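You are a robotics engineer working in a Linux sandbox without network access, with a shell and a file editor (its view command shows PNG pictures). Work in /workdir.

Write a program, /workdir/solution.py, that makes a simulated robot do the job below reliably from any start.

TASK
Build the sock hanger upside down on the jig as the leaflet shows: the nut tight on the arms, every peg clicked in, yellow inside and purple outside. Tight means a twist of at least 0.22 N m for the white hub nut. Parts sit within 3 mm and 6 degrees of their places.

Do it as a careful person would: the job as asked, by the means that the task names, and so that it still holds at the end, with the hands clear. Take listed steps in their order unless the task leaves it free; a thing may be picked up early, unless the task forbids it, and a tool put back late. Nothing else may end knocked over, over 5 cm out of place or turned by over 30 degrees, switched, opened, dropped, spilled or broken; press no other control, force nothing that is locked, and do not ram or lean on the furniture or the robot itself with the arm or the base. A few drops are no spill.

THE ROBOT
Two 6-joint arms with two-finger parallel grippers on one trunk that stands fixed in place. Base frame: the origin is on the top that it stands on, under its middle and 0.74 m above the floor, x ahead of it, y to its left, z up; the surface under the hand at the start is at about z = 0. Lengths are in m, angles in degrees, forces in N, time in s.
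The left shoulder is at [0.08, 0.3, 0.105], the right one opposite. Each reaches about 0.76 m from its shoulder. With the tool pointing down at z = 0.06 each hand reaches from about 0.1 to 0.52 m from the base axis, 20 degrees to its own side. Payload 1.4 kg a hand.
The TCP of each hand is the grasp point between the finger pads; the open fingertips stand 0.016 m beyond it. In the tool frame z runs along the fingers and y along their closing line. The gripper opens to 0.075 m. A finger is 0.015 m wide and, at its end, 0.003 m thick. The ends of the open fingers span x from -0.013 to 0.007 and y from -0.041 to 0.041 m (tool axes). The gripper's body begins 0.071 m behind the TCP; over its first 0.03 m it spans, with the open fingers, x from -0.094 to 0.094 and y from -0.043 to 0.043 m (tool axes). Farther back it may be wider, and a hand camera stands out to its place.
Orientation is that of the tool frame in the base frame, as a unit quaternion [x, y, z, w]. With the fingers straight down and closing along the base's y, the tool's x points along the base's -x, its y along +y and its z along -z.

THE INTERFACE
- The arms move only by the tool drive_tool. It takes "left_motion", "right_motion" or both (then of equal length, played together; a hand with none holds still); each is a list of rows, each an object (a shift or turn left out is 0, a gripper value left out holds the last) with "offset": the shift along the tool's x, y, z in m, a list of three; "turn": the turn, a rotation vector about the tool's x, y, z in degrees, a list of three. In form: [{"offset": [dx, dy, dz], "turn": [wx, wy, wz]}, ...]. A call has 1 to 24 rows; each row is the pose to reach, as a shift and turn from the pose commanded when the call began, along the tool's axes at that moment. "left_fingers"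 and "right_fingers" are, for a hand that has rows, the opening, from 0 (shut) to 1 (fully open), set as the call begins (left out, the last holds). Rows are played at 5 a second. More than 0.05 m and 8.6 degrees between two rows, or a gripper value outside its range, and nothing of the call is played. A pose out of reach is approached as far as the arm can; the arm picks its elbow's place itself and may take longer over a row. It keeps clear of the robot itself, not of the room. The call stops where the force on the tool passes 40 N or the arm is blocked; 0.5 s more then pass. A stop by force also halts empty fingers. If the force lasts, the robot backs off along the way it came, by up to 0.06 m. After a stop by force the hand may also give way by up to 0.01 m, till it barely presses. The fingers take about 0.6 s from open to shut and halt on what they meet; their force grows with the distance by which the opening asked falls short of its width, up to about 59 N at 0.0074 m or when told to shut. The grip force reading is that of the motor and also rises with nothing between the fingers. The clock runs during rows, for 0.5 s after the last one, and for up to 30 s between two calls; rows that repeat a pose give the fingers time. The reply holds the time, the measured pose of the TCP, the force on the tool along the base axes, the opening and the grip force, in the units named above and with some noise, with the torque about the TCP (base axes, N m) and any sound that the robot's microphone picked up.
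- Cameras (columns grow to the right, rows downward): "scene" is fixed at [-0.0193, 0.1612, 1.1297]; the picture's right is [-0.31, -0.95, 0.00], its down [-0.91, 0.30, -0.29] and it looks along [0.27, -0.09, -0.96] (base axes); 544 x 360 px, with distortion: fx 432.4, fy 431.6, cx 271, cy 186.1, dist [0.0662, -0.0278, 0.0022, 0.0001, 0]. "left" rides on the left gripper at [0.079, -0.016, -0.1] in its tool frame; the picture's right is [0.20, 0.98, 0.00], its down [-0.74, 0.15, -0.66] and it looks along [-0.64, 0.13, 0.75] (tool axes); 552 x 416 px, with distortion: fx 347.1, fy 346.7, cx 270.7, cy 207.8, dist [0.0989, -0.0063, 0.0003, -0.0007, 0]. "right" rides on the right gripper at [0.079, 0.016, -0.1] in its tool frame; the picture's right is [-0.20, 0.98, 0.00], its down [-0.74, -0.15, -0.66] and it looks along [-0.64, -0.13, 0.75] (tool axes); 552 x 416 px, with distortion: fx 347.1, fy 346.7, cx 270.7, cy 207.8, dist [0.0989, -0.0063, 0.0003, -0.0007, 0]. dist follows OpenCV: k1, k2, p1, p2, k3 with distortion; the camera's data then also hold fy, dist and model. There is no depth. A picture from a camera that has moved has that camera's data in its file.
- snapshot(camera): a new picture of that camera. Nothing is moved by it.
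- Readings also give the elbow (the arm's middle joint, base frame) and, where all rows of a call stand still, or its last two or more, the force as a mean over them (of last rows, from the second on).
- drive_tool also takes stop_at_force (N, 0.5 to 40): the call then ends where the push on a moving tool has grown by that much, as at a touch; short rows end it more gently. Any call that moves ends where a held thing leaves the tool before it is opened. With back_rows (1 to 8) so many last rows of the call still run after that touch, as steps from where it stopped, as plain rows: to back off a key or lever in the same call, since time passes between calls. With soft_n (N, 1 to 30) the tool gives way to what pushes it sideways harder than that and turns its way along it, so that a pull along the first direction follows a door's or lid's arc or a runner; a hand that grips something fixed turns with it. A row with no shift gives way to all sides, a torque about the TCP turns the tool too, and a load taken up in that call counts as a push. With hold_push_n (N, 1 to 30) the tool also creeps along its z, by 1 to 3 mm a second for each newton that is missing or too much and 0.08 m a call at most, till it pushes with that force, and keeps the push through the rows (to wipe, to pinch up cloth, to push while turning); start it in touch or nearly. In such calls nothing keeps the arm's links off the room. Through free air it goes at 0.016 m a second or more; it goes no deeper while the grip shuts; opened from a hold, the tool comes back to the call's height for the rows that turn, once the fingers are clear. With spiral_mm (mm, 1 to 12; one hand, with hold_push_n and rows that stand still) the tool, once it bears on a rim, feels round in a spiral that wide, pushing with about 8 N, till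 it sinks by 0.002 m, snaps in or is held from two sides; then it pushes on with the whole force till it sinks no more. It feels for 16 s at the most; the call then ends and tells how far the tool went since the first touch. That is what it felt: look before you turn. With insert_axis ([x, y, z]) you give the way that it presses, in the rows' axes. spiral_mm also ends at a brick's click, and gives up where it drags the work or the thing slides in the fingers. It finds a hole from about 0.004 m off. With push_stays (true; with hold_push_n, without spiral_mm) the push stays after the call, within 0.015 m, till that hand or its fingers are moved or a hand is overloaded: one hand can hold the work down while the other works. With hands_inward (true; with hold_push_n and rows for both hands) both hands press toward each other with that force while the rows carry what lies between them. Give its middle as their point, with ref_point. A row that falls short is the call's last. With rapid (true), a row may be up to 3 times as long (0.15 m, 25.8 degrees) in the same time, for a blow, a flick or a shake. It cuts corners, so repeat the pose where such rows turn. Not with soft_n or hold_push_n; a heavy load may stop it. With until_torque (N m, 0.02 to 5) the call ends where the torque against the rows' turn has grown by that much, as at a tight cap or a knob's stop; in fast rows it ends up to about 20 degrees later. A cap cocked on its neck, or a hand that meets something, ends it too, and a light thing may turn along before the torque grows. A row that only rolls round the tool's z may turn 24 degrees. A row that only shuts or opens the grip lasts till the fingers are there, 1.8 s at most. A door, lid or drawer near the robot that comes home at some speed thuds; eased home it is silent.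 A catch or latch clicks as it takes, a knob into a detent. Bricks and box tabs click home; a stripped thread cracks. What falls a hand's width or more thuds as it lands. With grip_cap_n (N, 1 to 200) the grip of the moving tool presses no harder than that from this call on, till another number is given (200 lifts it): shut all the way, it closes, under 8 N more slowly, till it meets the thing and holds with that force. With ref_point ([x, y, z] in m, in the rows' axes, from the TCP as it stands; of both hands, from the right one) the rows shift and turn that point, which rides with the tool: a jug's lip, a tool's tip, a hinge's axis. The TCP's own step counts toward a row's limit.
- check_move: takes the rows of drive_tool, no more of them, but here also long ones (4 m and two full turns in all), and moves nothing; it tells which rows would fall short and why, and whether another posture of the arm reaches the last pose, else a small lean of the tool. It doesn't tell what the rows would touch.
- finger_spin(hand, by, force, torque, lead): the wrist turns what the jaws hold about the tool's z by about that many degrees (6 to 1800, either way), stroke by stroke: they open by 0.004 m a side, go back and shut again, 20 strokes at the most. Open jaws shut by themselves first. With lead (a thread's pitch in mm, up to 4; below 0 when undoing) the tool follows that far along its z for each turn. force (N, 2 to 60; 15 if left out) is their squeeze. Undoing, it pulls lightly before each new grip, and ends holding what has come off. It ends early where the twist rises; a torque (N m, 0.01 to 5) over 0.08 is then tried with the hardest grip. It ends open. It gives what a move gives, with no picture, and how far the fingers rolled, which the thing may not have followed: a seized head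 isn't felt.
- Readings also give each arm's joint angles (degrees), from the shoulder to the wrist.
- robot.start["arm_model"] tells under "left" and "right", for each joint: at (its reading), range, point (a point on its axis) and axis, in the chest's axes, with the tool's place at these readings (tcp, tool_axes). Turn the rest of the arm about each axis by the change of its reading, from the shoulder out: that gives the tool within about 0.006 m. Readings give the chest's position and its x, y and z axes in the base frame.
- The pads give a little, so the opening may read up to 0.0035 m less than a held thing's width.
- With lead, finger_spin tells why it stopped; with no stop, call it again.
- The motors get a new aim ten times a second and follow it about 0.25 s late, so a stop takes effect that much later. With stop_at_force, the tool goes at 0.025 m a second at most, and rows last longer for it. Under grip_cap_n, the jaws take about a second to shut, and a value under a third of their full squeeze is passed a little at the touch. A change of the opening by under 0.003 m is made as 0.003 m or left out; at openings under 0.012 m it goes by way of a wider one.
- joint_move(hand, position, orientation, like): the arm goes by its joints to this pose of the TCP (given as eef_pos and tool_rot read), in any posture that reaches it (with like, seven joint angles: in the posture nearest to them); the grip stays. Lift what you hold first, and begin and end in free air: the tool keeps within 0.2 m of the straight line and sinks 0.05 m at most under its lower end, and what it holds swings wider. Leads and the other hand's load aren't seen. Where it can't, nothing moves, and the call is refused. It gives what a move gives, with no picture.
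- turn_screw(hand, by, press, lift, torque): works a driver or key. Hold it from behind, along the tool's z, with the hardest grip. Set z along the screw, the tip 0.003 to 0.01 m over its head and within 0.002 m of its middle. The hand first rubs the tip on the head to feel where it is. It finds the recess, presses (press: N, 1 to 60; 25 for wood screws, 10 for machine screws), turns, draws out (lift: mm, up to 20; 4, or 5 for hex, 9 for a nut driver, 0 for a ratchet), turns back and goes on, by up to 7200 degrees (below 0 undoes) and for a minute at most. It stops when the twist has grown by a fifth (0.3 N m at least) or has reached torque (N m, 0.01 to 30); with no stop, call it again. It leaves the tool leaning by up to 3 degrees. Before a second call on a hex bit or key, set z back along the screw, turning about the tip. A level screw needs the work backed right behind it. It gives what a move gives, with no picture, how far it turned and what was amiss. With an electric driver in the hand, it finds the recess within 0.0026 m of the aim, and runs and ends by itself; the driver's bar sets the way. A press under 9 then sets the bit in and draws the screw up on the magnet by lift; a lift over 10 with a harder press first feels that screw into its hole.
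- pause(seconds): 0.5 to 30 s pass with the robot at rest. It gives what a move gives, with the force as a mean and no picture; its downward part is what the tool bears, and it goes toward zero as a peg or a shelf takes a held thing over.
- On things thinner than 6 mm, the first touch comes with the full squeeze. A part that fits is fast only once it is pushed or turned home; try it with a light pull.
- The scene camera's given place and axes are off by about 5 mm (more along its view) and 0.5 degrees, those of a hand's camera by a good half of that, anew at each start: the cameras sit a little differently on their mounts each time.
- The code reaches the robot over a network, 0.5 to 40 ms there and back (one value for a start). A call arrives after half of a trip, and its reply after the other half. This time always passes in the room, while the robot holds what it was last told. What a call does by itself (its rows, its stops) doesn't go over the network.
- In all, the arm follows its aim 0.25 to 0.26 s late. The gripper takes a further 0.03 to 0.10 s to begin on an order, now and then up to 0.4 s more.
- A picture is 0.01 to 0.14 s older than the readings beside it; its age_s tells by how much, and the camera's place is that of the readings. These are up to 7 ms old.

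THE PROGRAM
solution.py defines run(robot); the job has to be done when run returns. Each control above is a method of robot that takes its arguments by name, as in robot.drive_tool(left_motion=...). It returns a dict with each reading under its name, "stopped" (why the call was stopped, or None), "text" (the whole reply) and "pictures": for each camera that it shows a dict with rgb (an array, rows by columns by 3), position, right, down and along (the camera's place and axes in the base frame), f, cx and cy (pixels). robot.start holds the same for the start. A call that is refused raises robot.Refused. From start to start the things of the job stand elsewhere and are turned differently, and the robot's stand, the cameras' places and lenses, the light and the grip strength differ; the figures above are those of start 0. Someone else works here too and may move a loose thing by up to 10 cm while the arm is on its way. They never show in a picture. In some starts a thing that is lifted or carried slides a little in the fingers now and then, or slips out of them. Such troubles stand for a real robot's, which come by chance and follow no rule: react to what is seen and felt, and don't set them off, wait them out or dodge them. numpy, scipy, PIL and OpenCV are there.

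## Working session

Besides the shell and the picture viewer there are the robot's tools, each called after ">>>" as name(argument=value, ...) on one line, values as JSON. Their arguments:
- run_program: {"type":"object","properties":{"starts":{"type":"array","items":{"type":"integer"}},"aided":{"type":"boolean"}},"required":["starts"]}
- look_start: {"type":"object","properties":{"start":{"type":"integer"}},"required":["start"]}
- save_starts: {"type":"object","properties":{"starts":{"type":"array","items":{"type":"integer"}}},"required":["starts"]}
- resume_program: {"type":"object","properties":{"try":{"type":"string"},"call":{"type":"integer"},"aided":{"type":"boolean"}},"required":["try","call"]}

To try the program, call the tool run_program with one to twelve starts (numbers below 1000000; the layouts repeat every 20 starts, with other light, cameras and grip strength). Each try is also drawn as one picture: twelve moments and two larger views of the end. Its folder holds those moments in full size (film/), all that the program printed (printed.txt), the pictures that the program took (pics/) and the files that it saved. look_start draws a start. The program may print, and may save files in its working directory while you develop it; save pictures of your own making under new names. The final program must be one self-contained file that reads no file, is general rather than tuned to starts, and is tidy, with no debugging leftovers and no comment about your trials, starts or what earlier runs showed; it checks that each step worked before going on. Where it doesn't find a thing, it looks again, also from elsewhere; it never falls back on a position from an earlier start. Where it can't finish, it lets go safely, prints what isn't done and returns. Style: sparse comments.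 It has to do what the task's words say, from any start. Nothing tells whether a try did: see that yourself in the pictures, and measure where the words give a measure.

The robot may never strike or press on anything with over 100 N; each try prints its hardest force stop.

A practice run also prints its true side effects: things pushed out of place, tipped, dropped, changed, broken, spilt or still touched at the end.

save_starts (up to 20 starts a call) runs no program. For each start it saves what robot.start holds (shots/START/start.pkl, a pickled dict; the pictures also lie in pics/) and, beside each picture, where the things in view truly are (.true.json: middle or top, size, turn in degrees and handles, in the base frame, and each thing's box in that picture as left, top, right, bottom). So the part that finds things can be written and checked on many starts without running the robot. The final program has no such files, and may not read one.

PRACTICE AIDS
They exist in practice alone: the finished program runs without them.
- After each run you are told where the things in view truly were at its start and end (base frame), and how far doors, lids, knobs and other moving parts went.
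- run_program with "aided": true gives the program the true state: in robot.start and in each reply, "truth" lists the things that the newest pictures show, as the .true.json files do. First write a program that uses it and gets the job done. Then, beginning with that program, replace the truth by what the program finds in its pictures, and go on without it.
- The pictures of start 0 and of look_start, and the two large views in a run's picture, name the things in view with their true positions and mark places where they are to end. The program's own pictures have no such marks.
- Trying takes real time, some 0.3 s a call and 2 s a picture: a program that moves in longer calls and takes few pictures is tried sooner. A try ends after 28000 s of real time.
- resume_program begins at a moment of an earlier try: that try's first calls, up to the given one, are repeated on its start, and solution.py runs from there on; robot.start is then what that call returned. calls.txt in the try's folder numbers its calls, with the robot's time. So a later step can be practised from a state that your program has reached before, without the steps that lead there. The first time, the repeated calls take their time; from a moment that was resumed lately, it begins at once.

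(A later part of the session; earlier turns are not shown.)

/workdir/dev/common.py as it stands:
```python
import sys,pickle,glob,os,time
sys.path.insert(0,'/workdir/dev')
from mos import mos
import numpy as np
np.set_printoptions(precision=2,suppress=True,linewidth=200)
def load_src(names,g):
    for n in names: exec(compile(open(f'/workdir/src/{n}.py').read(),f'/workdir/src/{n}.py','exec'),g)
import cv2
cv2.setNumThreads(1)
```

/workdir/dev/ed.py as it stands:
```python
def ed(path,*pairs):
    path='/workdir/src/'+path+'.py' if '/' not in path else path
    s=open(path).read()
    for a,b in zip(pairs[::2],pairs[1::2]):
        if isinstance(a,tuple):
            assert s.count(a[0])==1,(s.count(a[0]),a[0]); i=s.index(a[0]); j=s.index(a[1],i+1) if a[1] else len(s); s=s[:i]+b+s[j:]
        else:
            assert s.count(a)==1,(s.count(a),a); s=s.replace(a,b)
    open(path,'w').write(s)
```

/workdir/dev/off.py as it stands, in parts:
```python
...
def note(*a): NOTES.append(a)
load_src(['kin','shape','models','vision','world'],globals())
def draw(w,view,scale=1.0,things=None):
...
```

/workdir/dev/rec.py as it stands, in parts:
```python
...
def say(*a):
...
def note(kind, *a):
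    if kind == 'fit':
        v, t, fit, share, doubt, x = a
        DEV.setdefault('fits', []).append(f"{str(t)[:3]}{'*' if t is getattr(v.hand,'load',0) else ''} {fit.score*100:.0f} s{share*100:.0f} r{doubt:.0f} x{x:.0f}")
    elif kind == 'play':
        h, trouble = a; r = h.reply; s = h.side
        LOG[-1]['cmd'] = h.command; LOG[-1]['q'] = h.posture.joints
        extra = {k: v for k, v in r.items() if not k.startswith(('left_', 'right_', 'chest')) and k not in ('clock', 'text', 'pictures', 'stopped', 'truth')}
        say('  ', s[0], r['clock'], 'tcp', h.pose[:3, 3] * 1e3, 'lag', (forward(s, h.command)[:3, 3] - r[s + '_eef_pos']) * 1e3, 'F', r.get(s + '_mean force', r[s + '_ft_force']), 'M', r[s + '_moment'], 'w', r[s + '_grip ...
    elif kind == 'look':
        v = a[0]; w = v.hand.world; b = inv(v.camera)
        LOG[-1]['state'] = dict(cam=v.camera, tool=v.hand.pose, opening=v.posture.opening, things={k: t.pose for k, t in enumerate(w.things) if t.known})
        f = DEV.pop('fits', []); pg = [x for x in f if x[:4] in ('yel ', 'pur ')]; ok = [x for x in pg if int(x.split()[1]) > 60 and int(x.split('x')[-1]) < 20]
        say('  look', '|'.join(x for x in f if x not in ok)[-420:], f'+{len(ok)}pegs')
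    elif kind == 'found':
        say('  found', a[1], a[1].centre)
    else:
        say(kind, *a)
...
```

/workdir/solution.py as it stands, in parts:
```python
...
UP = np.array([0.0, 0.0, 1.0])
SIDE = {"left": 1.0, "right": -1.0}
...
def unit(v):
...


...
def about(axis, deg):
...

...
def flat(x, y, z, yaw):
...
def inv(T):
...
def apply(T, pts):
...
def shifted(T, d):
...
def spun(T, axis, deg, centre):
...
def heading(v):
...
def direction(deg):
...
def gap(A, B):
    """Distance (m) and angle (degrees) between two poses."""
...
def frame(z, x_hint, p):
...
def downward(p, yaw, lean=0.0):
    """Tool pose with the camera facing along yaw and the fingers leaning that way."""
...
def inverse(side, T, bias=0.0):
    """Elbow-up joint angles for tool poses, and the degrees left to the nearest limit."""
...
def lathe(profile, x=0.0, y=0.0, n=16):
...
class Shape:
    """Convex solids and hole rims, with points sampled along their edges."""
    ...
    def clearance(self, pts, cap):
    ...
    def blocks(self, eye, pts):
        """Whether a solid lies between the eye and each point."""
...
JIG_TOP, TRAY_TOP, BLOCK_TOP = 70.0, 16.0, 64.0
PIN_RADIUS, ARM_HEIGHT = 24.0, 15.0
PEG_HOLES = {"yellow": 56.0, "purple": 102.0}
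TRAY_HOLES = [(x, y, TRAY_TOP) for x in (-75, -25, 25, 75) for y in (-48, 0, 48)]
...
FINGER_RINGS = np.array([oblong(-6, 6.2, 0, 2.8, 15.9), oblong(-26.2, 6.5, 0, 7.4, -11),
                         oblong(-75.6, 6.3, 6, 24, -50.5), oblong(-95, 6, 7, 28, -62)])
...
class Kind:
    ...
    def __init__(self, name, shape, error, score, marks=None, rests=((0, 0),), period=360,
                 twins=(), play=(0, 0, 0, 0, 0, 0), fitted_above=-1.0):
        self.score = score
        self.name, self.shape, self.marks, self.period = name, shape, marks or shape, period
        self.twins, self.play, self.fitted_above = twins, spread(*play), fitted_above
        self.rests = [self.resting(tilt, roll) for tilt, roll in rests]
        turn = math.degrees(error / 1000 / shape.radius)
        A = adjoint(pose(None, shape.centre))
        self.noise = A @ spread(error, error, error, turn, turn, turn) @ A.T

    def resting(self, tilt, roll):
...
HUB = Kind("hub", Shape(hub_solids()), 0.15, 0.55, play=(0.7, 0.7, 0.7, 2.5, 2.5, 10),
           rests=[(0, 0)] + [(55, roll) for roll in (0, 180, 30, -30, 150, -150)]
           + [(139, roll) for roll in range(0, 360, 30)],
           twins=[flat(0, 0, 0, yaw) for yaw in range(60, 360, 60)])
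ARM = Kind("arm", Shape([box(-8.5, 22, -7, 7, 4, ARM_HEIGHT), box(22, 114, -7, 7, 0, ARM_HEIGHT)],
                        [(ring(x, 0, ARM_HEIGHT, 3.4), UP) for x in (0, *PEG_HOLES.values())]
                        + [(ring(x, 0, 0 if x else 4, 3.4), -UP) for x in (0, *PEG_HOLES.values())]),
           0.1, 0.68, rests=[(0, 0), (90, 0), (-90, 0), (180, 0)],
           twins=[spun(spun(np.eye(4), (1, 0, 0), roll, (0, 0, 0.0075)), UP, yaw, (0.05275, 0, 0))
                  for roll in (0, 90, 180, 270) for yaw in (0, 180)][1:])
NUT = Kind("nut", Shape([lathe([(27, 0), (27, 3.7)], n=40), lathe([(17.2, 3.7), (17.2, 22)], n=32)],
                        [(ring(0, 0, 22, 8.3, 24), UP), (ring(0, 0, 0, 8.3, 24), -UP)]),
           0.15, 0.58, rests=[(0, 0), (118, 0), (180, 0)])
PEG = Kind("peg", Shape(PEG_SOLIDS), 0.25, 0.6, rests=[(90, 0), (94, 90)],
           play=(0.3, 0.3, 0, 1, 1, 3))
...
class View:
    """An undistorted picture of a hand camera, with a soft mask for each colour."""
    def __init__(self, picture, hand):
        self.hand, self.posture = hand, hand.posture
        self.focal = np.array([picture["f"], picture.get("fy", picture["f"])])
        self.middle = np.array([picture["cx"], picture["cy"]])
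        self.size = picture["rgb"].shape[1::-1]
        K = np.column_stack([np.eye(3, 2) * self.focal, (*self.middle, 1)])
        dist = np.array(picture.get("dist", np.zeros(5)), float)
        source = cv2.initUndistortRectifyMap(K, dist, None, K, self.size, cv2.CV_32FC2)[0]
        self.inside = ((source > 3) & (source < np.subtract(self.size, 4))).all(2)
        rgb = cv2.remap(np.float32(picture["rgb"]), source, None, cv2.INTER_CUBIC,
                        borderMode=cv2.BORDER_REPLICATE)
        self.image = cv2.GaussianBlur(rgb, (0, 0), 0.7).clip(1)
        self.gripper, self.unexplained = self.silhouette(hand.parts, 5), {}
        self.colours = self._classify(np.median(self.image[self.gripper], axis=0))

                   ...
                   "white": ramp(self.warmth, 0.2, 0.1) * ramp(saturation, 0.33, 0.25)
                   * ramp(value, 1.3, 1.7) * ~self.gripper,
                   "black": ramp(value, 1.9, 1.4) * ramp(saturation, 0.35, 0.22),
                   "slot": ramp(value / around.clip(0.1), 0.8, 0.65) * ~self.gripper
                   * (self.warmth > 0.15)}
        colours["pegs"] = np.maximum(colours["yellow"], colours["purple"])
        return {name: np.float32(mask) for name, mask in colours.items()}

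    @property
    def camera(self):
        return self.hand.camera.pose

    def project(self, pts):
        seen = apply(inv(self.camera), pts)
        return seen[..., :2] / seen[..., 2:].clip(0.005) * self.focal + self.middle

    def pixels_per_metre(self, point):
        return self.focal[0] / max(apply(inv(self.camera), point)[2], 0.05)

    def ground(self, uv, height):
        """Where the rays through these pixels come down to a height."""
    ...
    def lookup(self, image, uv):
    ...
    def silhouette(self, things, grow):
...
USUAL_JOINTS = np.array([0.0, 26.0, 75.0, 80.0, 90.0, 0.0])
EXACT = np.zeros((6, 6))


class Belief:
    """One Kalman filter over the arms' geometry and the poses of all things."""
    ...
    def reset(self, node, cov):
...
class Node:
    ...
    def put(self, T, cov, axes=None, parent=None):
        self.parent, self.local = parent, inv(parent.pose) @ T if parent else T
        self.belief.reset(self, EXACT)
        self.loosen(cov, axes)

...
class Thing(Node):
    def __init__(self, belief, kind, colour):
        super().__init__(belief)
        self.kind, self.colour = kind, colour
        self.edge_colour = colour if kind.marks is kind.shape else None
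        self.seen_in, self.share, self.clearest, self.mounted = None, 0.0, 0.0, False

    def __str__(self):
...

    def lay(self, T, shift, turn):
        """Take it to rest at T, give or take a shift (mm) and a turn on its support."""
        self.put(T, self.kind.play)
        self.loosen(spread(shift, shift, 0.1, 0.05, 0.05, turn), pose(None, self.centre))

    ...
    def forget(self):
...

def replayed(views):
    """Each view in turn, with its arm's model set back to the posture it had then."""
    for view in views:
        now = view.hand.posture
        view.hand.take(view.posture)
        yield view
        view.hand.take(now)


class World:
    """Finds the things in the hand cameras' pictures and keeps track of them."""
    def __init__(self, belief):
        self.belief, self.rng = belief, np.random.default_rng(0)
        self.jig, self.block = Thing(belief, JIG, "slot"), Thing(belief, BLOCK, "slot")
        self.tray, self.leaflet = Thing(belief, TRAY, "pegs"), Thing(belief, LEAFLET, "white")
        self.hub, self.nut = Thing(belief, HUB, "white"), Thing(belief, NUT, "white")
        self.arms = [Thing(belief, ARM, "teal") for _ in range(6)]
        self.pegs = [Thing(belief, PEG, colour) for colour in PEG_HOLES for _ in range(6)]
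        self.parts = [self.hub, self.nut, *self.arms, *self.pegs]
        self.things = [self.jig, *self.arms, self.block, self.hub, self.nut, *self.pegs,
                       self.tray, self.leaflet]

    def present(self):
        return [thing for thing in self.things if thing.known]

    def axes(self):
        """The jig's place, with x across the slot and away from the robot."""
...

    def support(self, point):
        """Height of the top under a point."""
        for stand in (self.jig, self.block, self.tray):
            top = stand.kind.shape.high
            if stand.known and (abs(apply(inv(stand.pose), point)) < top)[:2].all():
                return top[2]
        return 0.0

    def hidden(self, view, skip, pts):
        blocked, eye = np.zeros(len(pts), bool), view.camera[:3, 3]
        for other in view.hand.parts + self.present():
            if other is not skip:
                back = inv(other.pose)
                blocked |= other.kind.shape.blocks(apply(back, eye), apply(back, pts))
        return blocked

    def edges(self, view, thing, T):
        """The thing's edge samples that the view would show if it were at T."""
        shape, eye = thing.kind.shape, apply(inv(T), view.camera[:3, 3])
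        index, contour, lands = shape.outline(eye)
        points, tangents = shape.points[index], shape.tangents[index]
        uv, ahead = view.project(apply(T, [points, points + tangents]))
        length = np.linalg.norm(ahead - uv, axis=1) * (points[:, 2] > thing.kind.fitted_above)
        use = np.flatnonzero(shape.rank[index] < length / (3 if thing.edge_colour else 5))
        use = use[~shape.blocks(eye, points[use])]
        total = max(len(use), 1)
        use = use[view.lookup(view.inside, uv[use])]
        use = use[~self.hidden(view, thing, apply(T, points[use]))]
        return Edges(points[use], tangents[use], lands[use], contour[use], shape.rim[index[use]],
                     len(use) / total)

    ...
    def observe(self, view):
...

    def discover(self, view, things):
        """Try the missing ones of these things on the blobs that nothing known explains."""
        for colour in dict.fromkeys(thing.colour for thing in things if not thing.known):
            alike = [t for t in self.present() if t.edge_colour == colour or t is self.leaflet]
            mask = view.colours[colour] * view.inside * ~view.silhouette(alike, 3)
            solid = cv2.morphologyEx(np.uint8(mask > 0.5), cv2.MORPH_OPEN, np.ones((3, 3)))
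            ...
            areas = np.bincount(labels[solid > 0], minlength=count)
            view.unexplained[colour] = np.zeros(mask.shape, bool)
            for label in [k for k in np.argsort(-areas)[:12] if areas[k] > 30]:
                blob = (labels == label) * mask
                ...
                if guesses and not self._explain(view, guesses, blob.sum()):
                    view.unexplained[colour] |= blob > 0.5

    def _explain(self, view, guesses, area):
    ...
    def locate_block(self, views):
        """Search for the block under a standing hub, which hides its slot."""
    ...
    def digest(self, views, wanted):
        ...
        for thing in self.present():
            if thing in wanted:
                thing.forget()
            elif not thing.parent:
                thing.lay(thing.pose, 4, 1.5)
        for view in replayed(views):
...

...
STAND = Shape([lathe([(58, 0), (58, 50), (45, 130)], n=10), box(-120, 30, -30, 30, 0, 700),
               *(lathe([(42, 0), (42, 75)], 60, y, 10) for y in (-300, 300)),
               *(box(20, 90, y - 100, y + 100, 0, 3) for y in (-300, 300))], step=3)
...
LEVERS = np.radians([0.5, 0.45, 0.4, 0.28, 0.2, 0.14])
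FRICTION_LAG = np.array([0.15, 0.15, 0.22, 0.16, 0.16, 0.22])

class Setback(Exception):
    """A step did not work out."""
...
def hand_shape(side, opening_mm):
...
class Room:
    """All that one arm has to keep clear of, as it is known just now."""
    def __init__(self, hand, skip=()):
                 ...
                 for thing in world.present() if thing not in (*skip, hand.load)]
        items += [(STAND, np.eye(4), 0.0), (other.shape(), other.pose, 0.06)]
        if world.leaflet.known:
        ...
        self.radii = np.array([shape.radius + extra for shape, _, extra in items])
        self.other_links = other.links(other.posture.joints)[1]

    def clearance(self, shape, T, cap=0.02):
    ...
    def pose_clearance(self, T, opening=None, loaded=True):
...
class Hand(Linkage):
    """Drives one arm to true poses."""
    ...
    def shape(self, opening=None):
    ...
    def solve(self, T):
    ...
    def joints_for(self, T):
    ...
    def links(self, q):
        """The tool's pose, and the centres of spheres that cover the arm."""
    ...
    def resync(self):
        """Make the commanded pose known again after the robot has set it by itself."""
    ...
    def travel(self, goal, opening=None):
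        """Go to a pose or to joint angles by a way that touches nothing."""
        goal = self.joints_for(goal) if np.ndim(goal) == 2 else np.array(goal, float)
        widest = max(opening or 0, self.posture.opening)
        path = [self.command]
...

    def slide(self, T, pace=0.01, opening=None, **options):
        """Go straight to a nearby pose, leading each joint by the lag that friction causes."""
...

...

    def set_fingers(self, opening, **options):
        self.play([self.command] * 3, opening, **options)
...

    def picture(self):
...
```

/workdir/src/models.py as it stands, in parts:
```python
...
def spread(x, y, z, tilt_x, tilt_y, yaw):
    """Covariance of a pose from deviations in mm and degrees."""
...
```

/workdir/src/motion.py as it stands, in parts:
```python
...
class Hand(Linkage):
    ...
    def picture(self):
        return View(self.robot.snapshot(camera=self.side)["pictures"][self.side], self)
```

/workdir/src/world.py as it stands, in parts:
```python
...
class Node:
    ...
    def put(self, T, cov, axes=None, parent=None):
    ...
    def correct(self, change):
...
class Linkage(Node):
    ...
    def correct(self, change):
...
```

View /workdir/v/a.png

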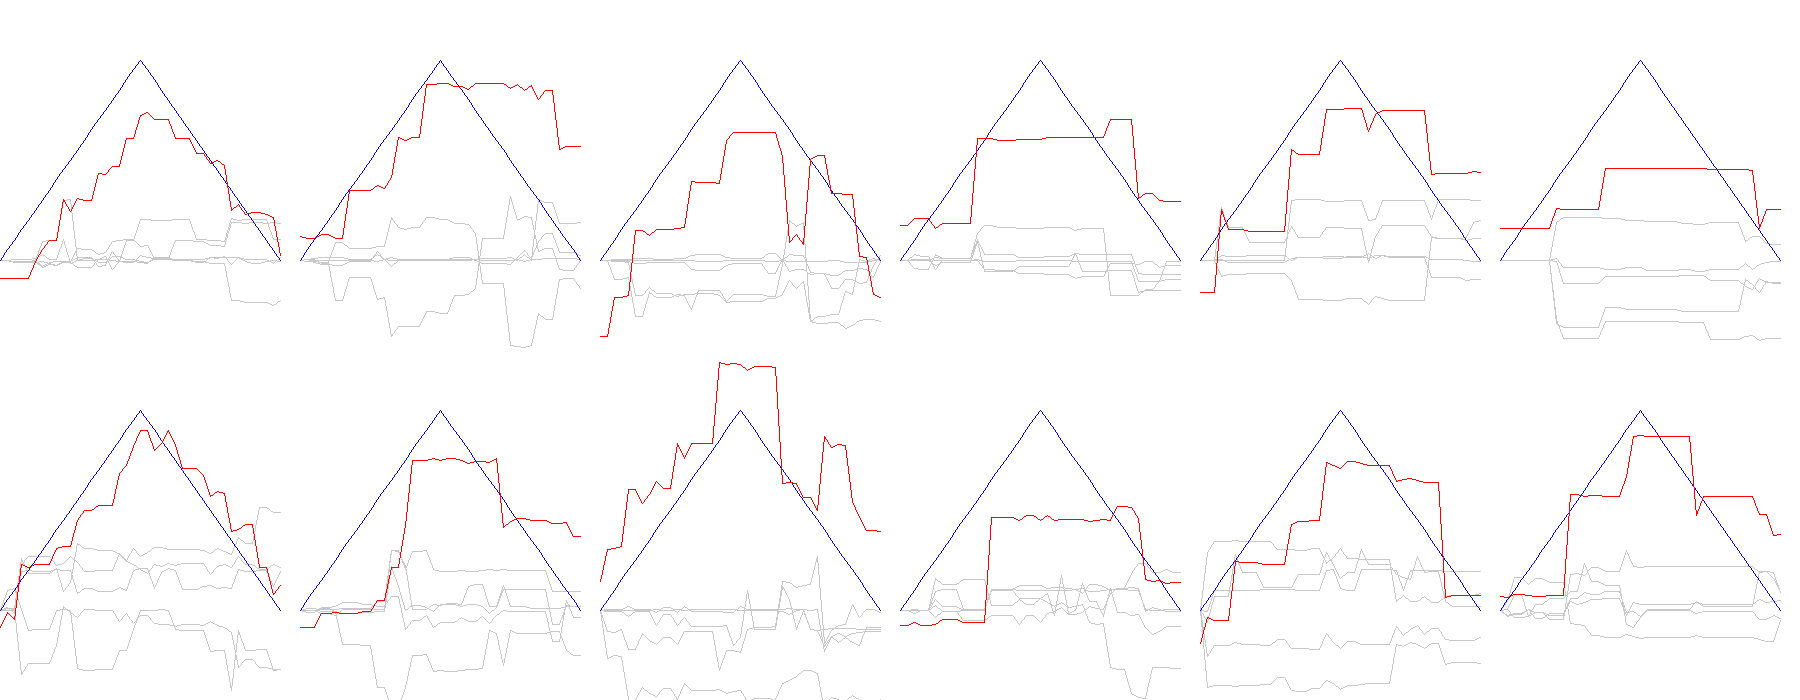

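```bash
cd /workdir && cat > src/plan.py <<'E'


# ---------------------------------------------------------------- planning

Grasp = namedtuple("Grasp", "tool width cost")
Move = namedtuple("Move", "hand grasp seat cost")

PAD = np.array([-0.003, 0.0, 0.006])
GAPE, STANDOFF, HOVER = 0.014, 0.045, 0.012
REGRASP_COST = 3.0


class Seat(namedtuple("Seat", "holder local depth final")):
    """A place for a part, in the axes of the thing that takes it, and how deep it goes in."""

    @property
    def pose(self):
        return self.holder.pose @ self.local


def pinches(point, closing, inward, leans, width, cost=0.0, floor=-100.0):
    """Grasps at a point (mm), leaning about the closing line, with the fingers above a floor."""
    for lean, flip in itertools.product(leans, (1, -1)):
        z = about(closing, lean) @ inward
        T = frame(z, flip * np.cross(closing, z), np.divide(point, 1000)) @ pose(None, -PAD)
        lowest = apply(T, FINGER_RINGS[:2].reshape(-1, 3) / 1000)[:, 2].min()
        yield Grasp(shifted(T, UP * max(floor / 1000 - lowest, 0)), width / 1000, cost)


def hub_grasps():
    for yaw in range(0, 180, 15):
        yield from pinches((0, 0, 28), direction(yaw), -UP, range(-70, 71, 10), 15.5, floor=15)
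    for yaw in range(30, 360, 60):
        out = direction(yaw)
        yield from pinches(35 * out + 5.5 * UP, UP, -out, range(-45, 46, 15), 11.1, 0.3)
    for x in (-13, 0, 13):
        yield from pinches((x, 0, -13), direction(90), UP, range(-45, 46, 15), 12, 0.6)
    yield from pinches((14, 0, -42), direction(90), UP, range(-105, 106, 15), 5.5, 1.2)


def arm_grasps():
    leans = range(-50, 51, 10)
    for x in (40, 56, 76, 100):
        for grasp in pinches((x, 0, 0), direction(90), -UP, leans, 14, ((x - 48) / 40) ** 2, 2.5):
            yield grasp._replace(cost=grasp.cost + 0.6 * (grasp.tool[0, 0] > 0))
    for x, roll in itertools.product((5, 56), (0, 90, 180, 270)):
        over = spun(np.eye(4), (1, 0, 0), roll, (0, 0, ARM_HEIGHT / 2000))
        for grasp in pinches((x, 0, 0), direction(90), -UP, leans, 14.5, 2.0, 2.5):
            yield grasp._replace(tool=over @ grasp.tool)


def nut_grasps():
    for yaw in range(0, 180, 15):
        yield from pinches((0, 0, 0), direction(yaw), -UP, range(-70, 71, 10), 34.4, floor=6.5)
        yield from pinches((0, 0, 2), direction(yaw), UP, range(-90, 91, 15), 54, 1.0)


def peg_grasps():
    yield from pinches((0, 0, 36), direction(90), -UP, range(-90, 91, 10), 11.8)
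    yield from pinches((0, 0, 34), direction(0), -UP, range(-90, 91, 10), 14.5, 0.5)


@functools.lru_cache(maxsize=None)
def grasps_of(kind):
    def fits(grasp):
        jaws = hand_shape("left", math.ceil(grasp.width * 500 + 1) * 2)
        return jaws.clearance(apply(inv(grasp.tool), kind.shape.probes), 0.01) > 0

    make = {HUB: hub_grasps, ARM: arm_grasps, NUT: nut_grasps, PEG: peg_grasps}[kind]
    return list(filter(fits, make()))


def awkwardness(hand, poses, depths, grasps):
    """Cost of every grasp at every pose, infinite where the arm can't come, lift and leave."""
    tools = np.asarray(poses)[:, None] @ np.array([grasp.tool for grasp in grasps])
    costs = np.full(tools.shape[:2], np.inf, np.float32)
    low = np.array([(0.099, 0, -0.084, 1), (-0.099, 0.047, -0.059, 1), (-0.099, -0.047, -0.059, 1)])
    likely = (tools[..., 2, 2] < -0.3) & ((tools[..., 2, :] @ low.T).min(-1) > 0.002)
    tools, lifted, backed = tools[likely], tools[likely], tools[likely]
    lifted[:, 2, 3] += np.asarray(depths)[np.nonzero(likely)[0]] + HOVER
    backed[:, :3, 3] -= 0.03 * tools[:, :3, 2]
    q, room = hand.solve(np.array([tools, lifted, backed]))
    room, lean = room.min(0), np.degrees(np.arccos(-tools[:, 2, 2].clip(-1, 1)))
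    strain = (lean / 35) ** 2 + ((q[0, :, 4] - 90) / 45) ** 2 + (q[0, :, 5] / 200) ** 2
    costs[likely] = np.where(room > 4, strain + 6 / room.clip(1), np.inf)
    return costs


class Planner:
    """Chooses hand, grasp and seat for a part, by way of rests on the table where needed."""

    def __init__(self, hands, part, shunned=()):
        self.part, self.world, self.shunned = part, hands[0].world, shunned
        self.held = part.parent in hands
        self.hands = [part.parent] if self.held else hands
        self.grasps = grasps_of(part.kind)
        if self.held:
            self.grasps = [Grasp(inv(part.local), part.parent.posture.opening, 0.0)]
        self.rooms = [Room(hand, [part]) for hand in self.hands]
        self.origin = Seat(part, np.eye(4), self.world.sunk(part), False)

    def workable(self, room, seat, grasp):
        tool, opening = seat.pose @ grasp.tool, grasp.width + GAPE
        lifted = shifted(tool, UP * (seat.depth + HOVER))
        poses = [tool, lifted, *(shifted(tool, -d * tool[:3, 2]) for d in (0.015, 0.03))]
        return all(room.pose_clearance(T, opening, False) > 0.0015 for T in poses)

    def plan(self, seats):
        """The next move on the cheapest way to one of the final seats, or None."""
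        seats = [self.origin, *seats]
        final = np.array([seat.final for seat in seats])
        poses, depths = [seat.pose for seat in seats], [seat.depth for seat in seats]
        costs = np.array([awkwardness(hand, poses, depths, self.grasps) for hand in self.hands])
        costs[:, final] *= 1.5
        effort = np.array([[grasp.cost + 2 * sum(
            hand is other and gap(grasp.tool, failed.tool)[1] < 12 for other, failed in self.shunned)
            for grasp in self.grasps] for hand in self.hands], np.float32)[:, None]
        checked = set()
        if self.held:
            costs[:, 0], checked = 0, {(0, 0, 0)}
        for _ in range(400):
            left = np.where(final, 0, np.inf).astype(np.float32)
            for _ in range(3):
                onward = (costs + left[:, None]).min(1, keepdims=True) + effort
                left = np.minimum(left, (costs + onward).min((0, 2)) + REGRASP_COST)
                left[0] = np.inf
            totals = costs[:, :1] + effort + costs + left[:, None]
            h, s, g = np.unravel_index(totals.argmin(), totals.shape)
            if np.isinf(totals[h, s, g]):
                return None
            move = Move(self.hands[h], self.grasps[g], seats[s], totals[h, s, g])
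            touches = [(h, 0, g), (h, s, g)]
            while not final[s] and len(touches) < 10:
                totals, here = costs[:, s:s + 1] + effort + costs + left[:, None], s
                h, s, g = np.unravel_index(totals.argmin(), totals.shape)
                touches += [(h, here, g), (h, s, g)]
            if all(self._holds(touch, seats, costs, checked) for touch in touches):
                return move
        return None

    def _holds(self, touch, seats, costs, checked):
        """Check a grasp for collisions; if it fails, weed out more of those at the same seat."""
        h, s, g = touch
        others = [k for k in np.argsort(costs[h, s]) if (h, s, k) not in checked]
        for k in [g, *others[:len(seats) // 100]]:
            if (h, s, k) not in checked and np.isfinite(costs[h, s, k]):
                checked.add((h, s, k))
                if not self.workable(self.rooms[h], seats[s], self.grasps[k]):
                    costs[h, s, k] = np.inf
            if np.isfinite(costs[touch]):
                return True
        return False

    def rests(self):
        """Free places where the part can be put down to be taken anew."""
        world, kind, room = self.world, self.part.kind, self.rooms[0]
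        yaws = range(0, 360, 30)
        seats = [Seat(world.tray, flat(*np.divide(hole, 1000), yaw), STEM / 1000, False)
                 for hole in world.free_holes() if kind is PEG for yaw in yaws]
        radius = kind.shape.radius + 0.02
        column = Shape([lathe([(1000 * radius, 3), (1000 * radius, 100)], n=10)], step=2)
        marks = [hand.foot for hand in (self.hands[0], self.hands[0].other)]
        marks += [thing.centre for thing in world.present()] + world.former_places
        table = cv2.convexHull(np.float32(marks)[:, :2].copy())
        spots = []
        for spot in world.rng.permutation(SPOTS):
            tops = {world.support(spot + radius * direction(a)) for a in yaws}
            spot = spot + UP * max(tops)
            if (len(tops) == 1 and all(np.linalg.norm(spot - other) > 0.07 for other in spots)
                    and cv2.pointPolygonTest(table, tuple(spot[:2]), True) > -0.03
                    and min(np.linalg.norm(spot - foot) for foot in marks[:2]) < 0.48
                    and room.clearance(column, pose(None, spot)) > 0):
                spots.append(spot)
        back = inv(world.jig.pose)
        return seats + [Seat(world.jig, back @ flat(*spot, yaw) @ rest, 0.0, False)
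                        for spot in spots for rest in kind.steady
                        for yaw in (yaws[:1] if kind is NUT and rest[2, 2] > 0.9 else yaws)]

    def best(self, goals):
        move = self.plan(goals)
        if move is None or move.cost > REGRASP_COST + 5:
            move = self.plan(goals + self.rests()) or move
        return move
E
cd dev && python3 - <<'E'
from ed import ed
ed('models',"PIN_RADIUS, ARM_HEIGHT = 24.0, 15.0","PIN_RADIUS, ARM_HEIGHT, STEM = 24.0, 15.0, 9.5",
"twins=(), play=(0, 0, 0, 0, 0, 0), fitted_above=-1.0):\n        self.score = score\n","twins=(), play=(0, 0, 0, 0, 0, 0), fitted_above=-1.0, odd_rests=()):\n        self.score = score\n",
"        self.rests = [self.resting(tilt, roll) for tilt, roll in rests]\n","        self.steady = [self.resting(*rest) for rest in rests]\n        self.rests = self.steady + [self.resting(*rest) for rest in odd_rests]\n",
("           rests=[(0, 0)] + [(55","           twins=[flat"),
'''           rests=[(55, 0), (55, 180)] + [(139.5, roll) for roll in range(0, 360, 60)],
           odd_rests=[(0, 0)] + [(139.5, roll) for roll in range(30, 360, 60)],
''')
ed('motion',"        items += [(STAND, np.eye(4), 0.0), (other.shape(), other.pose, 0.06)]","        parked, self.other_links = other.links(PARKED)\n        items += [(STAND, np.eye(4), 0.0), (other.shape(), parked, 0.06)]",
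"        self.other_links = other.links(other.posture.joints)[1]\n","",
"FRICTION_LAG = ","PARKED = np.array([-50.0, -15.0, 100.0, 70.0, 90.0, 0.0])\nFRICTION_LAG = ",
"        goal = self.joints_for(goal) if np.ndim(goal) == 2 else np.array(goal, float)\n","        if goal is not PARKED:\n            self.other.park()\n        goal = self.joints_for(goal) if np.ndim(goal) == 2 else np.array(goal, float)\n",
"    def slide(self,",'''    def park(self):
        if abs(self.posture.joints - PARKED).max() > 3:
            self.travel(PARKED)

    def slide(self,''',
"    def set_fingers(",'''    def settle(self, T, tolerance=0.0004):
        for _ in range(5):
            trouble = self.slide(T)
            if trouble:
                raise Setback(trouble)
            if np.linalg.norm((T - self.pose)[:3, 3] * (1, 1, 0.3)) < tolerance:
                break

    def sees(self, T, pts):
        """Which points the camera would have in view, past the hand and its load, from T."""
        pts, eye = apply(inv(T), pts), self.camera.local[:3, 3]
        x, y, z = apply(inv(self.camera.local), pts).T
        shown = (abs(x) < 0.7 * z) & (abs(y) < 0.53 * z) & ~self.shape().blocks(eye + 0.02 * UP, pts)
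        if self.load:
            back = inv(self.load.local)
            shown &= ~self.load.kind.shape.blocks(apply(back, eye), apply(back, pts))
        return shown

    def set_fingers(''')
ed('motion',"& ~self.shape().blocks(eye + 0.02 * UP, pts)\n        if self.load:\n            back = inv(self.load.local)\n            shown &= ~self.load.kind","\n        for thing in filter(None, (*self.parts, self.load)):\n            back = inv(thing.local)\n            shown &= ~thing.kind","0.53 * z) \n","0.53 * z)\n")
ed('vision',"self.gripper, self.unexplained = self.silhouette(hand.parts, 5), {}","self.gripper = self.silhouette(hand.parts, 5)")
ed('world',"EXACT = np.zeros((6, 6))\n","SPOTS = np.mgrid[-0.05:0.8:0.015, -0.9:0.9:0.015, 0:1].reshape(3, -1).T\n","self.belief.reset(self, EXACT)","self.belief.reset(self, 0)",
"                       self.tray, self.leaflet]\n","                       self.tray, self.leaflet]\n        self.former_places = []\n        self.traces = {thing.colour: np.zeros((2, len(SPOTS))) for thing in self.things}\n",
("    def support(self, point):","    def hidden("),
'''    def support(self, pts):
        """Height of the top under each point."""
        height = np.zeros(np.shape(pts)[:-1])
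        for stand in (self.jig, self.block, self.tray):
            top = stand.kind.shape.high
            if stand.known:
                over = (abs(apply(inv(stand.pose), pts)) < top)[..., :2].all(-1)
                height = np.maximum(height, top[2] * over)
        return height[()]

    def sunk(self, part):
        """How far a part has to be lifted to come free of what it stands in."""
        upright = part.kind in (HUB, PEG) and part.pose[2, 2] > 0.9
        return -part.kind.shape.low[2] if upright else 0.0

    def free_holes(self):
        pegs = [apply(inv(self.tray.pose), peg.centre) for peg in self.pegs if peg.known]
        return [hole for hole in TRAY_HOLES
                if np.linalg.norm(1000 * np.array(pegs) - hole - 15 * UP, axis=1).min() > 35]

''',
"            view.unexplained[colour] = np.zeros(mask.shape, bool)\n","            unexplained = np.zeros(mask.shape, bool)\n",
"                    view.unexplained[colour] |= blob > 0.5\n",'''                    unexplained |= labels == label
            spots = SPOTS + UP * (self.support(SPOTS)[:, None] + 0.014)
            uv = view.project(spots)
            shown = view.lookup(view.inside, uv)
            shown[shown] = ~self.hidden(view, None, spots[shown])
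            weight = shown * (0.06 / np.square(spots - view.camera[:3, 3]).sum(1)).clip(0, 1)
            self.traces[colour] += weight * view.lookup(unexplained, uv), weight

    def lose(self, part):
        part.last_place = part.centre
        part.forget()
        self.traces[part.colour] *= np.linalg.norm((SPOTS - part.last_place)[:, :2], axis=1) > 0.3

    def likely_spot(self, part, tried):
        """Where to look for a part: at unexplained colour, else where nobody has looked yet."""
        origin = self.jig.centre if part.last_place is None else part.last_place
        reach = 0.35 if part.last_place is None else 0.1
        prior = 0.12 / (1 + np.square((SPOTS - origin)[:, :2] / reach).sum(1))
        hits, looks = self.traces[part.colour]
        chance = (hits + prior) / (looks + 0.4)
        spots = SPOTS + UP * (self.support(SPOTS)[:, None] + 0.014)
        for spot in tried:
            chance *= 1 - 0.6 * np.exp(-np.square((spots - spot) / 0.05).sum(1))
        chance *= STAND.distance(spots) > 0.005
        chance *= np.hypot(SPOTS[:, 0] - 0.06, abs(SPOTS[:, 1]) - 0.3) < 0.78
        chance *= apply(inv(self.axes()), spots)[:, 0] < 0.36
        if self.leaflet.known:
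            x, y, _ = apply(inv(self.leaflet.pose), spots).T
            chance *= (x < -0.01) | (abs(y) > 0.23)
        return spots[chance.argmax()]
''',
"self.seen_in, self.share, self.clearest, self.mounted = None, 0.0, 0.0, False","self.seen_in, self.share, self.clearest, self.mounted = None, 0.0, 0.0, False\n        self.last_place = None",
"            if thing in wanted:\n                thing.forget()\n","            if thing in wanted:\n                thing.forget()\n                self.traces[thing.colour] *= 0\n")
ed('plan',("        spots = []\n","        back = inv(world.jig"),
'''        tops = np.array([world.support(SPOTS + radius * direction(yaw)) for yaw in yaws])
        near = np.linalg.norm(SPOTS[:, None] - marks[:2], axis=2).min(1) < 0.48
        spots = []
        for spot in world.rng.permutation((SPOTS + np.outer(tops[0], UP))[near & (tops.std(0) < 1e-6)]):
            if (cv2.pointPolygonTest(table, tuple(spot[:2]), True) > -0.03
                    and all(np.linalg.norm(spot - other) > 0.07 for other in spots)
                    and room.clearance(column, pose(None, spot)) > 0):
                spots.append(spot)
'''.replace("        spots = []\n        for spot in world.rng.permutation((SPOTS + np.outer(tops[0], UP))[near & (tops.std(0) < 1e-6)]):","        level = (SPOTS + np.outer(tops[0], UP))[near & (tops.std(0) < 1e-6)]\n        spots = []\n        for spot in world.rng.permutation(level):"))
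E
cd ..; cat > src/look.py <<'E'


# ------------------------------------------------------------ looking about

# Azimuth towards the middle, radius, height, lean and roll of the tool.
SWEEP = [(0, 0.24, 0.2, 25, 0), (35, 0.24, 0.2, 25, 0), (65, 0.24, 0.2, 25, 0),
         (65, 0.2, 0.16, 5, 20), (65, 0.18, 0.16, 3, -85), (35, 0.24, 0.16, 5, -30),
         (10, 0.24, 0.16, 5, 60), (-20, 0.24, 0.16, 5, 0), (-35, 0.24, 0.2, 25, 0),
         (-70, 0.22, 0.18, 15, 0), (-65, 0.18, 0.16, 3, 85)]
NEARLY_SHUT = 0.004


class Lookout:
    """Moves the hand cameras to where things can be found and measured."""

    def __init__(self, world, hands):
        self.world, self.hands, self.gazes = world, hands, []

    def survey(self):
        world = self.world
        views = [View(hand.robot.start["pictures"][hand.side], hand) for hand in self.hands]
        for hand in self.hands:
            hand.slide(shifted(spun(hand.pose, (0, 1, 0), -12, hand.pose[:3, 3]), (-0.03, 0, 0.05)))
            hand.resync()
        for offset in (0, 12, -12):
            for hand, (azimuth, radius, z, lean, roll) in itertools.product(self.hands, SWEEP):
                yaw = -(azimuth + offset) * SIDE[hand.side]
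                T = downward(hand.foot + radius * direction(yaw) + z * UP, yaw, lean)
                hand.travel(inverse(hand.side, T @ flat(0, 0, 0, roll * SIDE[hand.side]))[0],
                            NEARLY_SHUT)
                views.append(hand.picture())
            world.survey(sorted(views, key=lambda view: view.hand.side))
            DEV.pop('fits', None)  # DEV
            if world.jig.known and world.tray.known and world.leaflet.known:
                return
            views = views[:2]
        raise Setback("the jig, the tray or the leaflet was not found")

    def look(self, hand):
        view = hand.picture()
        self.world.update(view)
        note("look", view)  # DEV
        return view

    def viewpoints(self, hand, spot):
        """Tool poses that have the spot in view ahead of the fingertips, with their cost."""
        yaw = heading(spot - hand.foot)
        eye, ray = hand.camera.local[:3, 3], hand.camera.local[:3, :3] @ unit((0, -0.36, 1))
        turns = np.array([
            about(direction(yaw + 90), -lean) @ about(direction(yaw), sway)
            @ downward(spot, yaw + roll)[:3, :3] for lean in range(-30, 61, 15)
            for sway in range(-40, 41, 20) for roll in (-100, -50, 0, 50, 100)])
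        before = [gaze for aim, gaze in self.gazes if np.linalg.norm(aim - spot) < 0.05]
        stale = sum(np.exp(-np.square(turns @ ray - gaze @ ray).sum(1) / 0.2)
                    + np.exp(-np.square(turns - gaze).sum((1, 2)) / 2) for gaze in before)
        for distance in (0.2, 0.25, 0.31, 0.38):
            tools = np.array([pose(R, spot - R @ (eye + distance * ray)) for R in turns])
            q, room = hand.solve(tools)
            costs = 10 * distance + stale + 1.5 * (turns @ ray)[:, 2]
            costs += np.linalg.norm((q - hand.posture.joints) * LEVERS, axis=1)
            lowest = 0.06 if self.world.hub.known and self.world.block.known else 0.125
            for k in np.flatnonzero((room > 5) & (tools[:, 2, 3] > lowest)):
                yield costs[k], hand, tools[k]

    def look_at(self, spot, thing=None, hands=None):
        options = [option for hand in hands or self.hands for option in self.viewpoints(hand, spot)]
        rooms = {hand: Room(hand) for hand in self.hands}
        for _, hand, T in sorted(options, key=lambda option: option[0]):
            eye = apply(T, hand.camera.local[:3, 3])
            if (not screened(eye, spot[None], [t for t in self.world.present() if t is not thing])
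                    and rooms[hand].pose_clearance(T) > 0.015):
                self.gazes.append((spot, T[:3, :3]))
                with contextlib.suppress(Setback):
                    hand.travel(T, None if hand.load else NEARLY_SHUT)
                    return self.look(hand)
        return None

    def search(self, parts, looks):
        tried = []
        for _ in range(looks):
            missing = [part for part in parts if not part.known]
            if missing:
                tried.append(self.world.likely_spot(missing[0], tried))
                note("search", missing[0], tried[-1])  # DEV
                self.look_at(tried[-1])

    def calibrate(self):
        """Show each hand a well-known thing from several sides."""
        world = self.world
        marks = [thing for thing in (*world.arms, *world.pegs) if thing.seen_in]
        for hand in self.hands:
            def handiness(mark):
                company = sum(np.linalg.norm(mark.centre - other.centre) < 0.15 for other in marks)
                return 0.02 * min(company, 4) - abs(np.linalg.norm(mark.centre - hand.foot) - 0.36)

            mark = max([*marks, world.jig], key=handiness)
            spot = apply(mark.pose, mark.kind.shape.centre * (1, 1, 0) + mark.kind.shape.high * UP)
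            for _ in range(5):
                self.look_at(spot, mark, [hand])
E
cd dev && python3 - <<'E'
from ed import ed
ed('world',("    def hidden(self","    def edges("),
'''    def hidden(self, view, skip, pts):
        others = [other for other in view.hand.parts + self.present() if other is not skip]
        return screened(view.camera[:3, 3], pts, others)

''',"def replayed(views):",'''def screened(eye, pts, things):
    blocked = np.zeros(len(pts), bool)
    for thing in things:
        back = inv(thing.pose)
        blocked |= thing.kind.shape.blocks(apply(back, eye), apply(back, pts))
    return blocked


def replayed(views):''',
"    def discover(self,",'''    def cover(self, view, thing):
        """Share of a thing's expected silhouette that has its colour, if that can be seen."""
        uv = np.argwhere(view.silhouette([thing], 0))[::7, ::-1]
        if len(uv) < 25 or np.linalg.norm(thing.centre - view.camera[:3, 3]) > 0.4:
            return None
        depth = apply(inv(view.camera), thing.centre)[2] + 0.5 * thing.kind.shape.radius
        rays = np.column_stack([(uv - view.middle) / view.focal, np.ones(len(uv))])
        pts, floor = apply(view.camera, rays * depth), self.support(thing.centre) + 0.003
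        pts = np.where(pts[:, 2:] < floor, view.ground(uv, floor), pts)
        shown = view.lookup(view.inside, uv) & ~self.hidden(view, thing, pts)
        shown &= view.lookup(view.colours["black"], uv) < 0.5
        if depth < 0.05 or shown.mean() < 0.7 or not view.lookup(view.inside, uv).all():
            return None
        return view.lookup(view.colours[thing.colour], uv[shown]).mean()

    def update(self, view):
        """Take in a new view: measure what is known, drop what has gone, find what is missing."""
        self.observe(view)
        for part in self.parts:
            if part.known and part.seen_in is not view and part.loose:
                cover = self.cover(view, part)
                if cover is not None and cover < 0.25:
                    note("gone", part, cover)  # DEV
                    self.lose(part)
        self.discover(view, [*self.parts, self.block])
        if self.hub.loose and self.sunk(self.hub) and not self.block.known:
            self.locate_block([view])

    def discover(self,''',
"    def lay(self, T, shift, turn):",'''    @property
    def loose(self):
        return self.known and not self.mounted and not isinstance(self.parent, Linkage)

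    def lay(self, T, shift, turn):''')
E
cat > x6.py <<'E'


def run(robot):
    w=World(Belief()); H=[Hand(robot,w,s) for s in SIDE]; H[0].other,H[1].other=H[1],H[0]
    lo=Lookout(w,H); lo.survey(); say('missing',[str(t) for t in w.things if not t.known])
    lo.calibrate(); lo.search([w.hub],6)
    for _ in range(2):
        if w.hub.known: lo.look_at(w.hub.centre+.02*UP,w.hub)
    lo.search([w.nut],6); lo.search(w.arms,6); lo.search(w.pegs,4)
    print('missing',[str(t) for t in w.things if not t.known])
    pickle.dump(dict(things=[t.pose if t.known else None for t in w.things],hands=[(h.errors,h.parent.local,h.camera.local) for h in H]),open('world.pkl','wb'))
E
cat > mk.sh <<'E'
#!/bin/bash
# mk.sh [extra files]: dev build
cd /workdir; cat src/{kin,shape,models,vision,world,motion,plan,look}.py "$@" dev/rec.py > solution.py; python3 -B -c "import solution"
E
chmod +x mk.sh; ./mk.sh dev/x6.py
```

```text
(no output)
```

>>> run_program(starts=[19], aided=true)

```text
start 19: the program ran to its end; ended at 200 s after 91 calls; force stops 0; side effects: none; picture: runs/010_start19/film.png
truly, at the start (base frame, m): hanger hub middle [0.532, -0.221, 0.055], turned -90.0 degrees; hanger arm middle [0.288, 0.412, 0.008], turned 112.0 degrees; hanger arm middle [0.454, 0.272, 0.008], turned -160.0 degrees; hanger arm middle [0.304, 0.171, 0.008], turned 176.0 degrees; hanger arm middle [0.553, 0.116, 0.008], turned 104.0 degrees; hanger arm middle [0.57, 0.337, 0.008], turned 95.0 degrees; hanger arm middle [0.209, 0.267, 0.008], turned -33.0 degrees; white hub nut middle [0.666, -0.25, 0.011], turned -151.0 degrees; yellow hanger peg middle [0.277, -0.24, 0.037], turned -90.0 degrees; yellow hanger peg middle [0.325, -0.29, 0.037], turned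 -90.0 degrees; yellow hanger peg middle [0.277, -0.34, 0.037], turned -90.0 degrees; yellow hanger peg middle [0.325, -0.39, 0.037], turned -90.0 degrees; yellow hanger peg middle [0.373, -0.29, 0.037], turned -90.0 degrees; yellow hanger peg middle [0.373, -0.34, 0.037], turned -90.0 degrees; purple hanger peg middle [0.277, -0.29, 0.037], turned -90.0 degrees; purple hanger peg middle [0.277, -0.39, 0.037], turned -90.0 degrees
truly, at the end (base frame, m): hanger hub middle [0.532, -0.221, 0.055], turned -90.0 degrees; hanger arm middle [0.288, 0.412, 0.008], turned 112.0 degrees; hanger arm middle [0.454, 0.272, 0.008], turned -160.0 degrees; hanger arm middle [0.304, 0.171, 0.008], turned 176.0 degrees; hanger arm middle [0.553, 0.116, 0.008], turned 104.0 degrees; hanger arm middle [0.57, 0.337, 0.008], turned 95.0 degrees; hanger arm middle [0.209, 0.267, 0.008], turned -33.0 degrees; white hub nut middle [0.666, -0.25, 0.011], turned -151.0 degrees; yellow hanger peg middle [0.277, -0.24, 0.037], turned -90.0 degrees; yellow hanger peg middle [0.325, -0.29, 0.037], turned -90.0 degrees; yellow hanger peg middle [0.277, -0.34, 0.037], turned -90.0 degrees; yellow hanger peg middle [0.325, -0.39, 0.037], turned -90.0 degrees; yellow hanger peg middle [0.373, -0.29, 0.037], turned -90.0 degrees; yellow hanger peg middle [0.373, -0.34, 0.037], turned -90.0 degrees; purple hanger peg middle [0.277, -0.29, 0.037], turned -90.0 degrees; purple hanger peg middle [0.277, -0.39, 0.037], turned -90.0 degrees
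missing ['hub']
cpu 52
```

```bash
cd /workdir && sed -i "s/not k.startswith(('left_', 'right_', 'chest'))/not k.startswith(('left_', 'right_', 'chest')) and 'joints allow' not in k/" dev/rec.py && sed -i "s/load_src(\['kin','shape','models','vision','world'\],globals())/DEV={}\nload_src([n for n in 'kin shape models vision world motion plan look task'.split() if os.path.exists(f'\/workdir\/src\/{n}.py')],globals())/" dev/off.py && cat >> dev/off.py <<'E'
def rundir(a):
    a=str(a)
    return sorted(glob.glob(f'/workdir/runs/*{a.split(":")[0]}_start{a.split(":")[1]}' if ':' in a else f'/workdir/runs/*_start{a}'))[-1]
def loadlog(a): return pickle.load(open(rundir(a)+'/log.pkl','rb'))
class FakeRobot:
    Refused=KeyError
    def __init__(s,r): s.start=r
def unpack(p): return dict(p,rgb=cv2.imdecode(p['rgb'],1))
def restore(L,k):
    """world, hand and view as they were after snapshot k"""
    e=L[k]; side=e['kw']['camera']; r=next(x['r'] for x in L[k::-1] if 'r' in x and 'clock' in x['r'] and side+'_eef_pos' in x['r'])
    w=World(Belief()); H=[Hand(FakeRobot(r),w,s) for s in SIDE]; H[0].other,H[1].other=H[1],H[0]; h=H[side=='right']; st=e.get('state')
    if st:
        w.belief.cov*=1e-4
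        if 'hands' in st:
            for g,(er,pl,cl) in zip(H,st['hands']): g.errors=er.copy(); g.parent.local=pl; g.camera.local=cl; g.correct(np.zeros(24))
        h.parent.local=st['tool']@inv(h.local); h.camera.local=inv(st['tool'])@st['cam']
        for i,T in st['things'].items(): w.things[i].put(T,spread(.5,.5,.5,.5,.5,.5))
    return w,h,View(unpack(e['r']['pictures'][side]),h)
E
cat > dev/sv.py <<'E'
# sv.py run k|a-b ... [raw] [z=x0,y0,x1,y1] [c=cols] [s=scale]: overlays of snapshots
from off import *
A=sys.argv[1:]; O=dict(a.split('=') for a in A if '=' in a); ims=[]; L=loadlog(A[0]); ks=[]
for a in A[1:]:
    if a[0]=='@': L=loadlog(a[1:])
    elif a[0].isdigit(): lo,hi=(a.split('-')*2)[:2]; ks+=[(L,k) for k in range(int(lo),min(int(hi)+1,len(L))) if L[k]['call']=='snapshot']
z=[int(x) for x in O.get('z','0,0,552,416').split(',')]; c=int(O.get('c',min(len(ks),3 if len(ks)<7 else 4 if len(ks)<17 else 5))); s=float(O.get('s',min(1650/c,900)/(z[2]-z[0])))
for L,k in ks:
    w,h,v=restore(L,k)
    im=draw(w,v,s,h.parts[2:] if 'raw' in A else None)[int(z[1]*s):int(z[3]*s),int(z[0]*s):int(z[2]*s)].copy()
    ims.append(cv2.putText(im,f'{k}{h.side[0]}',(5,22),0,.7,(0,255,255),2))
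mos(ims,'/workdir/v/a.png',c)
E
grep -v "  [lr] " runs/010_start19/trace.txt | cut -c1-220 | tail -45; python3 dev/sv.py 19 72-91
```

```text
[50]   found arm [0.45 0.28 0.01]
[50]   found arm [0.57 0.34 0.01]
[50]   found jig [0.39 0.   0.03]
[50]   found arm [0.21 0.27 0.01]
[50]   found arm [0.29 0.41 0.01]
[50]   found arm [0.3  0.17 0.01]
[50] tray 0.7021
[50] leaflet 10.82 5.885
[50]   found arm [0.45 0.28 0.01]
[50]   found arm [0.57 0.34 0.01]
[50]   found arm [0.21 0.27 0.01]
[50]   found arm [0.29 0.41 0.01]
[50]   found arm [0.31 0.17 0.01]
[50] missing ['arm', 'block', 'hub', 'nut']
[53]   look arm 91 s69 r4 x0|arm 95 s100 r4 x5|arm 95 s100 r3 x1 +0pegs
[55]   found arm [0.55 0.12 0.01]
[55]   look arm 92 s78 r4 x1|arm 95 s73 r3 x1|arm 77 s76 r60 x0 +0pegs
[57]   look jig 93 s55 r3 x2|arm 82 s100 r3 x2|arm 92 s100 r3 x0|arm 92 s100 r3 x4|lea 68 s35 r13 x5|hub 15 s72 r60 x11|blo 32 s89 r60 x1 +0pegs
[59]   look arm 83 s30 r4 x1|arm 90 s100 r3 x1|arm 93 s94 r3 x1 +0pegs
[61]   look arm 93 s100 r4 x2|arm 83 s100 r3 x2|blo 15 s70 r60 x1 +0pegs
[64]   look yel 46 s100 r5 x14|yel 52 s100 r6 x9|pur 53 s100 r4 x9|pur 57 s36 r4 x0|tra 99 s37 r5 x0|yel 46 s100 r4 x11|hub 5 s94 r60 x2 +2pegs
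[66]   look hub 20 s67 r60 x1 +2pegs
[68]   found block [ 0.5  -0.24  0.03]
[68]   look jig 92 s37 r3 x2|yel 54 s83 r4 x1|yel 46 s78 r3 x1|yel 56 s89 r4 x12|pur 55 s83 r3 x1|pur 60 s78 r3 x1|tra 100 s38 r4 x0|lea 68 s58 r10 x3|blo 86 s84 r60 x0 +7pegs
[70]   found nut [ 0.67 -0.25  0.01]
[70]   look yel 59 s100 r6 x7|yel 50 s29 r4 x2|yel 40 s87 r5 x1|pur 60 s100 r4 x2|pur 0 s29 r5 x0|pur 5 s33 r4 x0|yel 38 s84 r5 x1|pur 0 s29 r5 x0|pur 5 s33 r4 x0|nut 77 s79 r60 x1 +4pegs
[72]   look yel 35 s61 r5 x5|yel 47 s25 r7 x11|yel 36 s61 r4 x3|yel 48 s25 r6 x10 +3pegs
[72] search hub [ 0.65 -0.24  0.01]
[72] search hub [ 0.07 -0.18  0.01]
[76]   look  +2pegs
[76] search hub [ 0.48 -0.69  0.01]
[80]   look hub 7 s90 r60 x2 +0pegs
[80] search hub [ 0.04 -0.26  0.01]
[84]   look  +0pegs
[84] search hub [ 0.11 -0.47  0.01]
[88]   look pur 32 s48 r3 x4|tra 82 s30 r4 x4|pur 31 s52 r3 x6 +0pegs
[88] search hub [0.01 0.1  0.01]
[91]   look arm 89 s49 r4 x12 +0pegs
```

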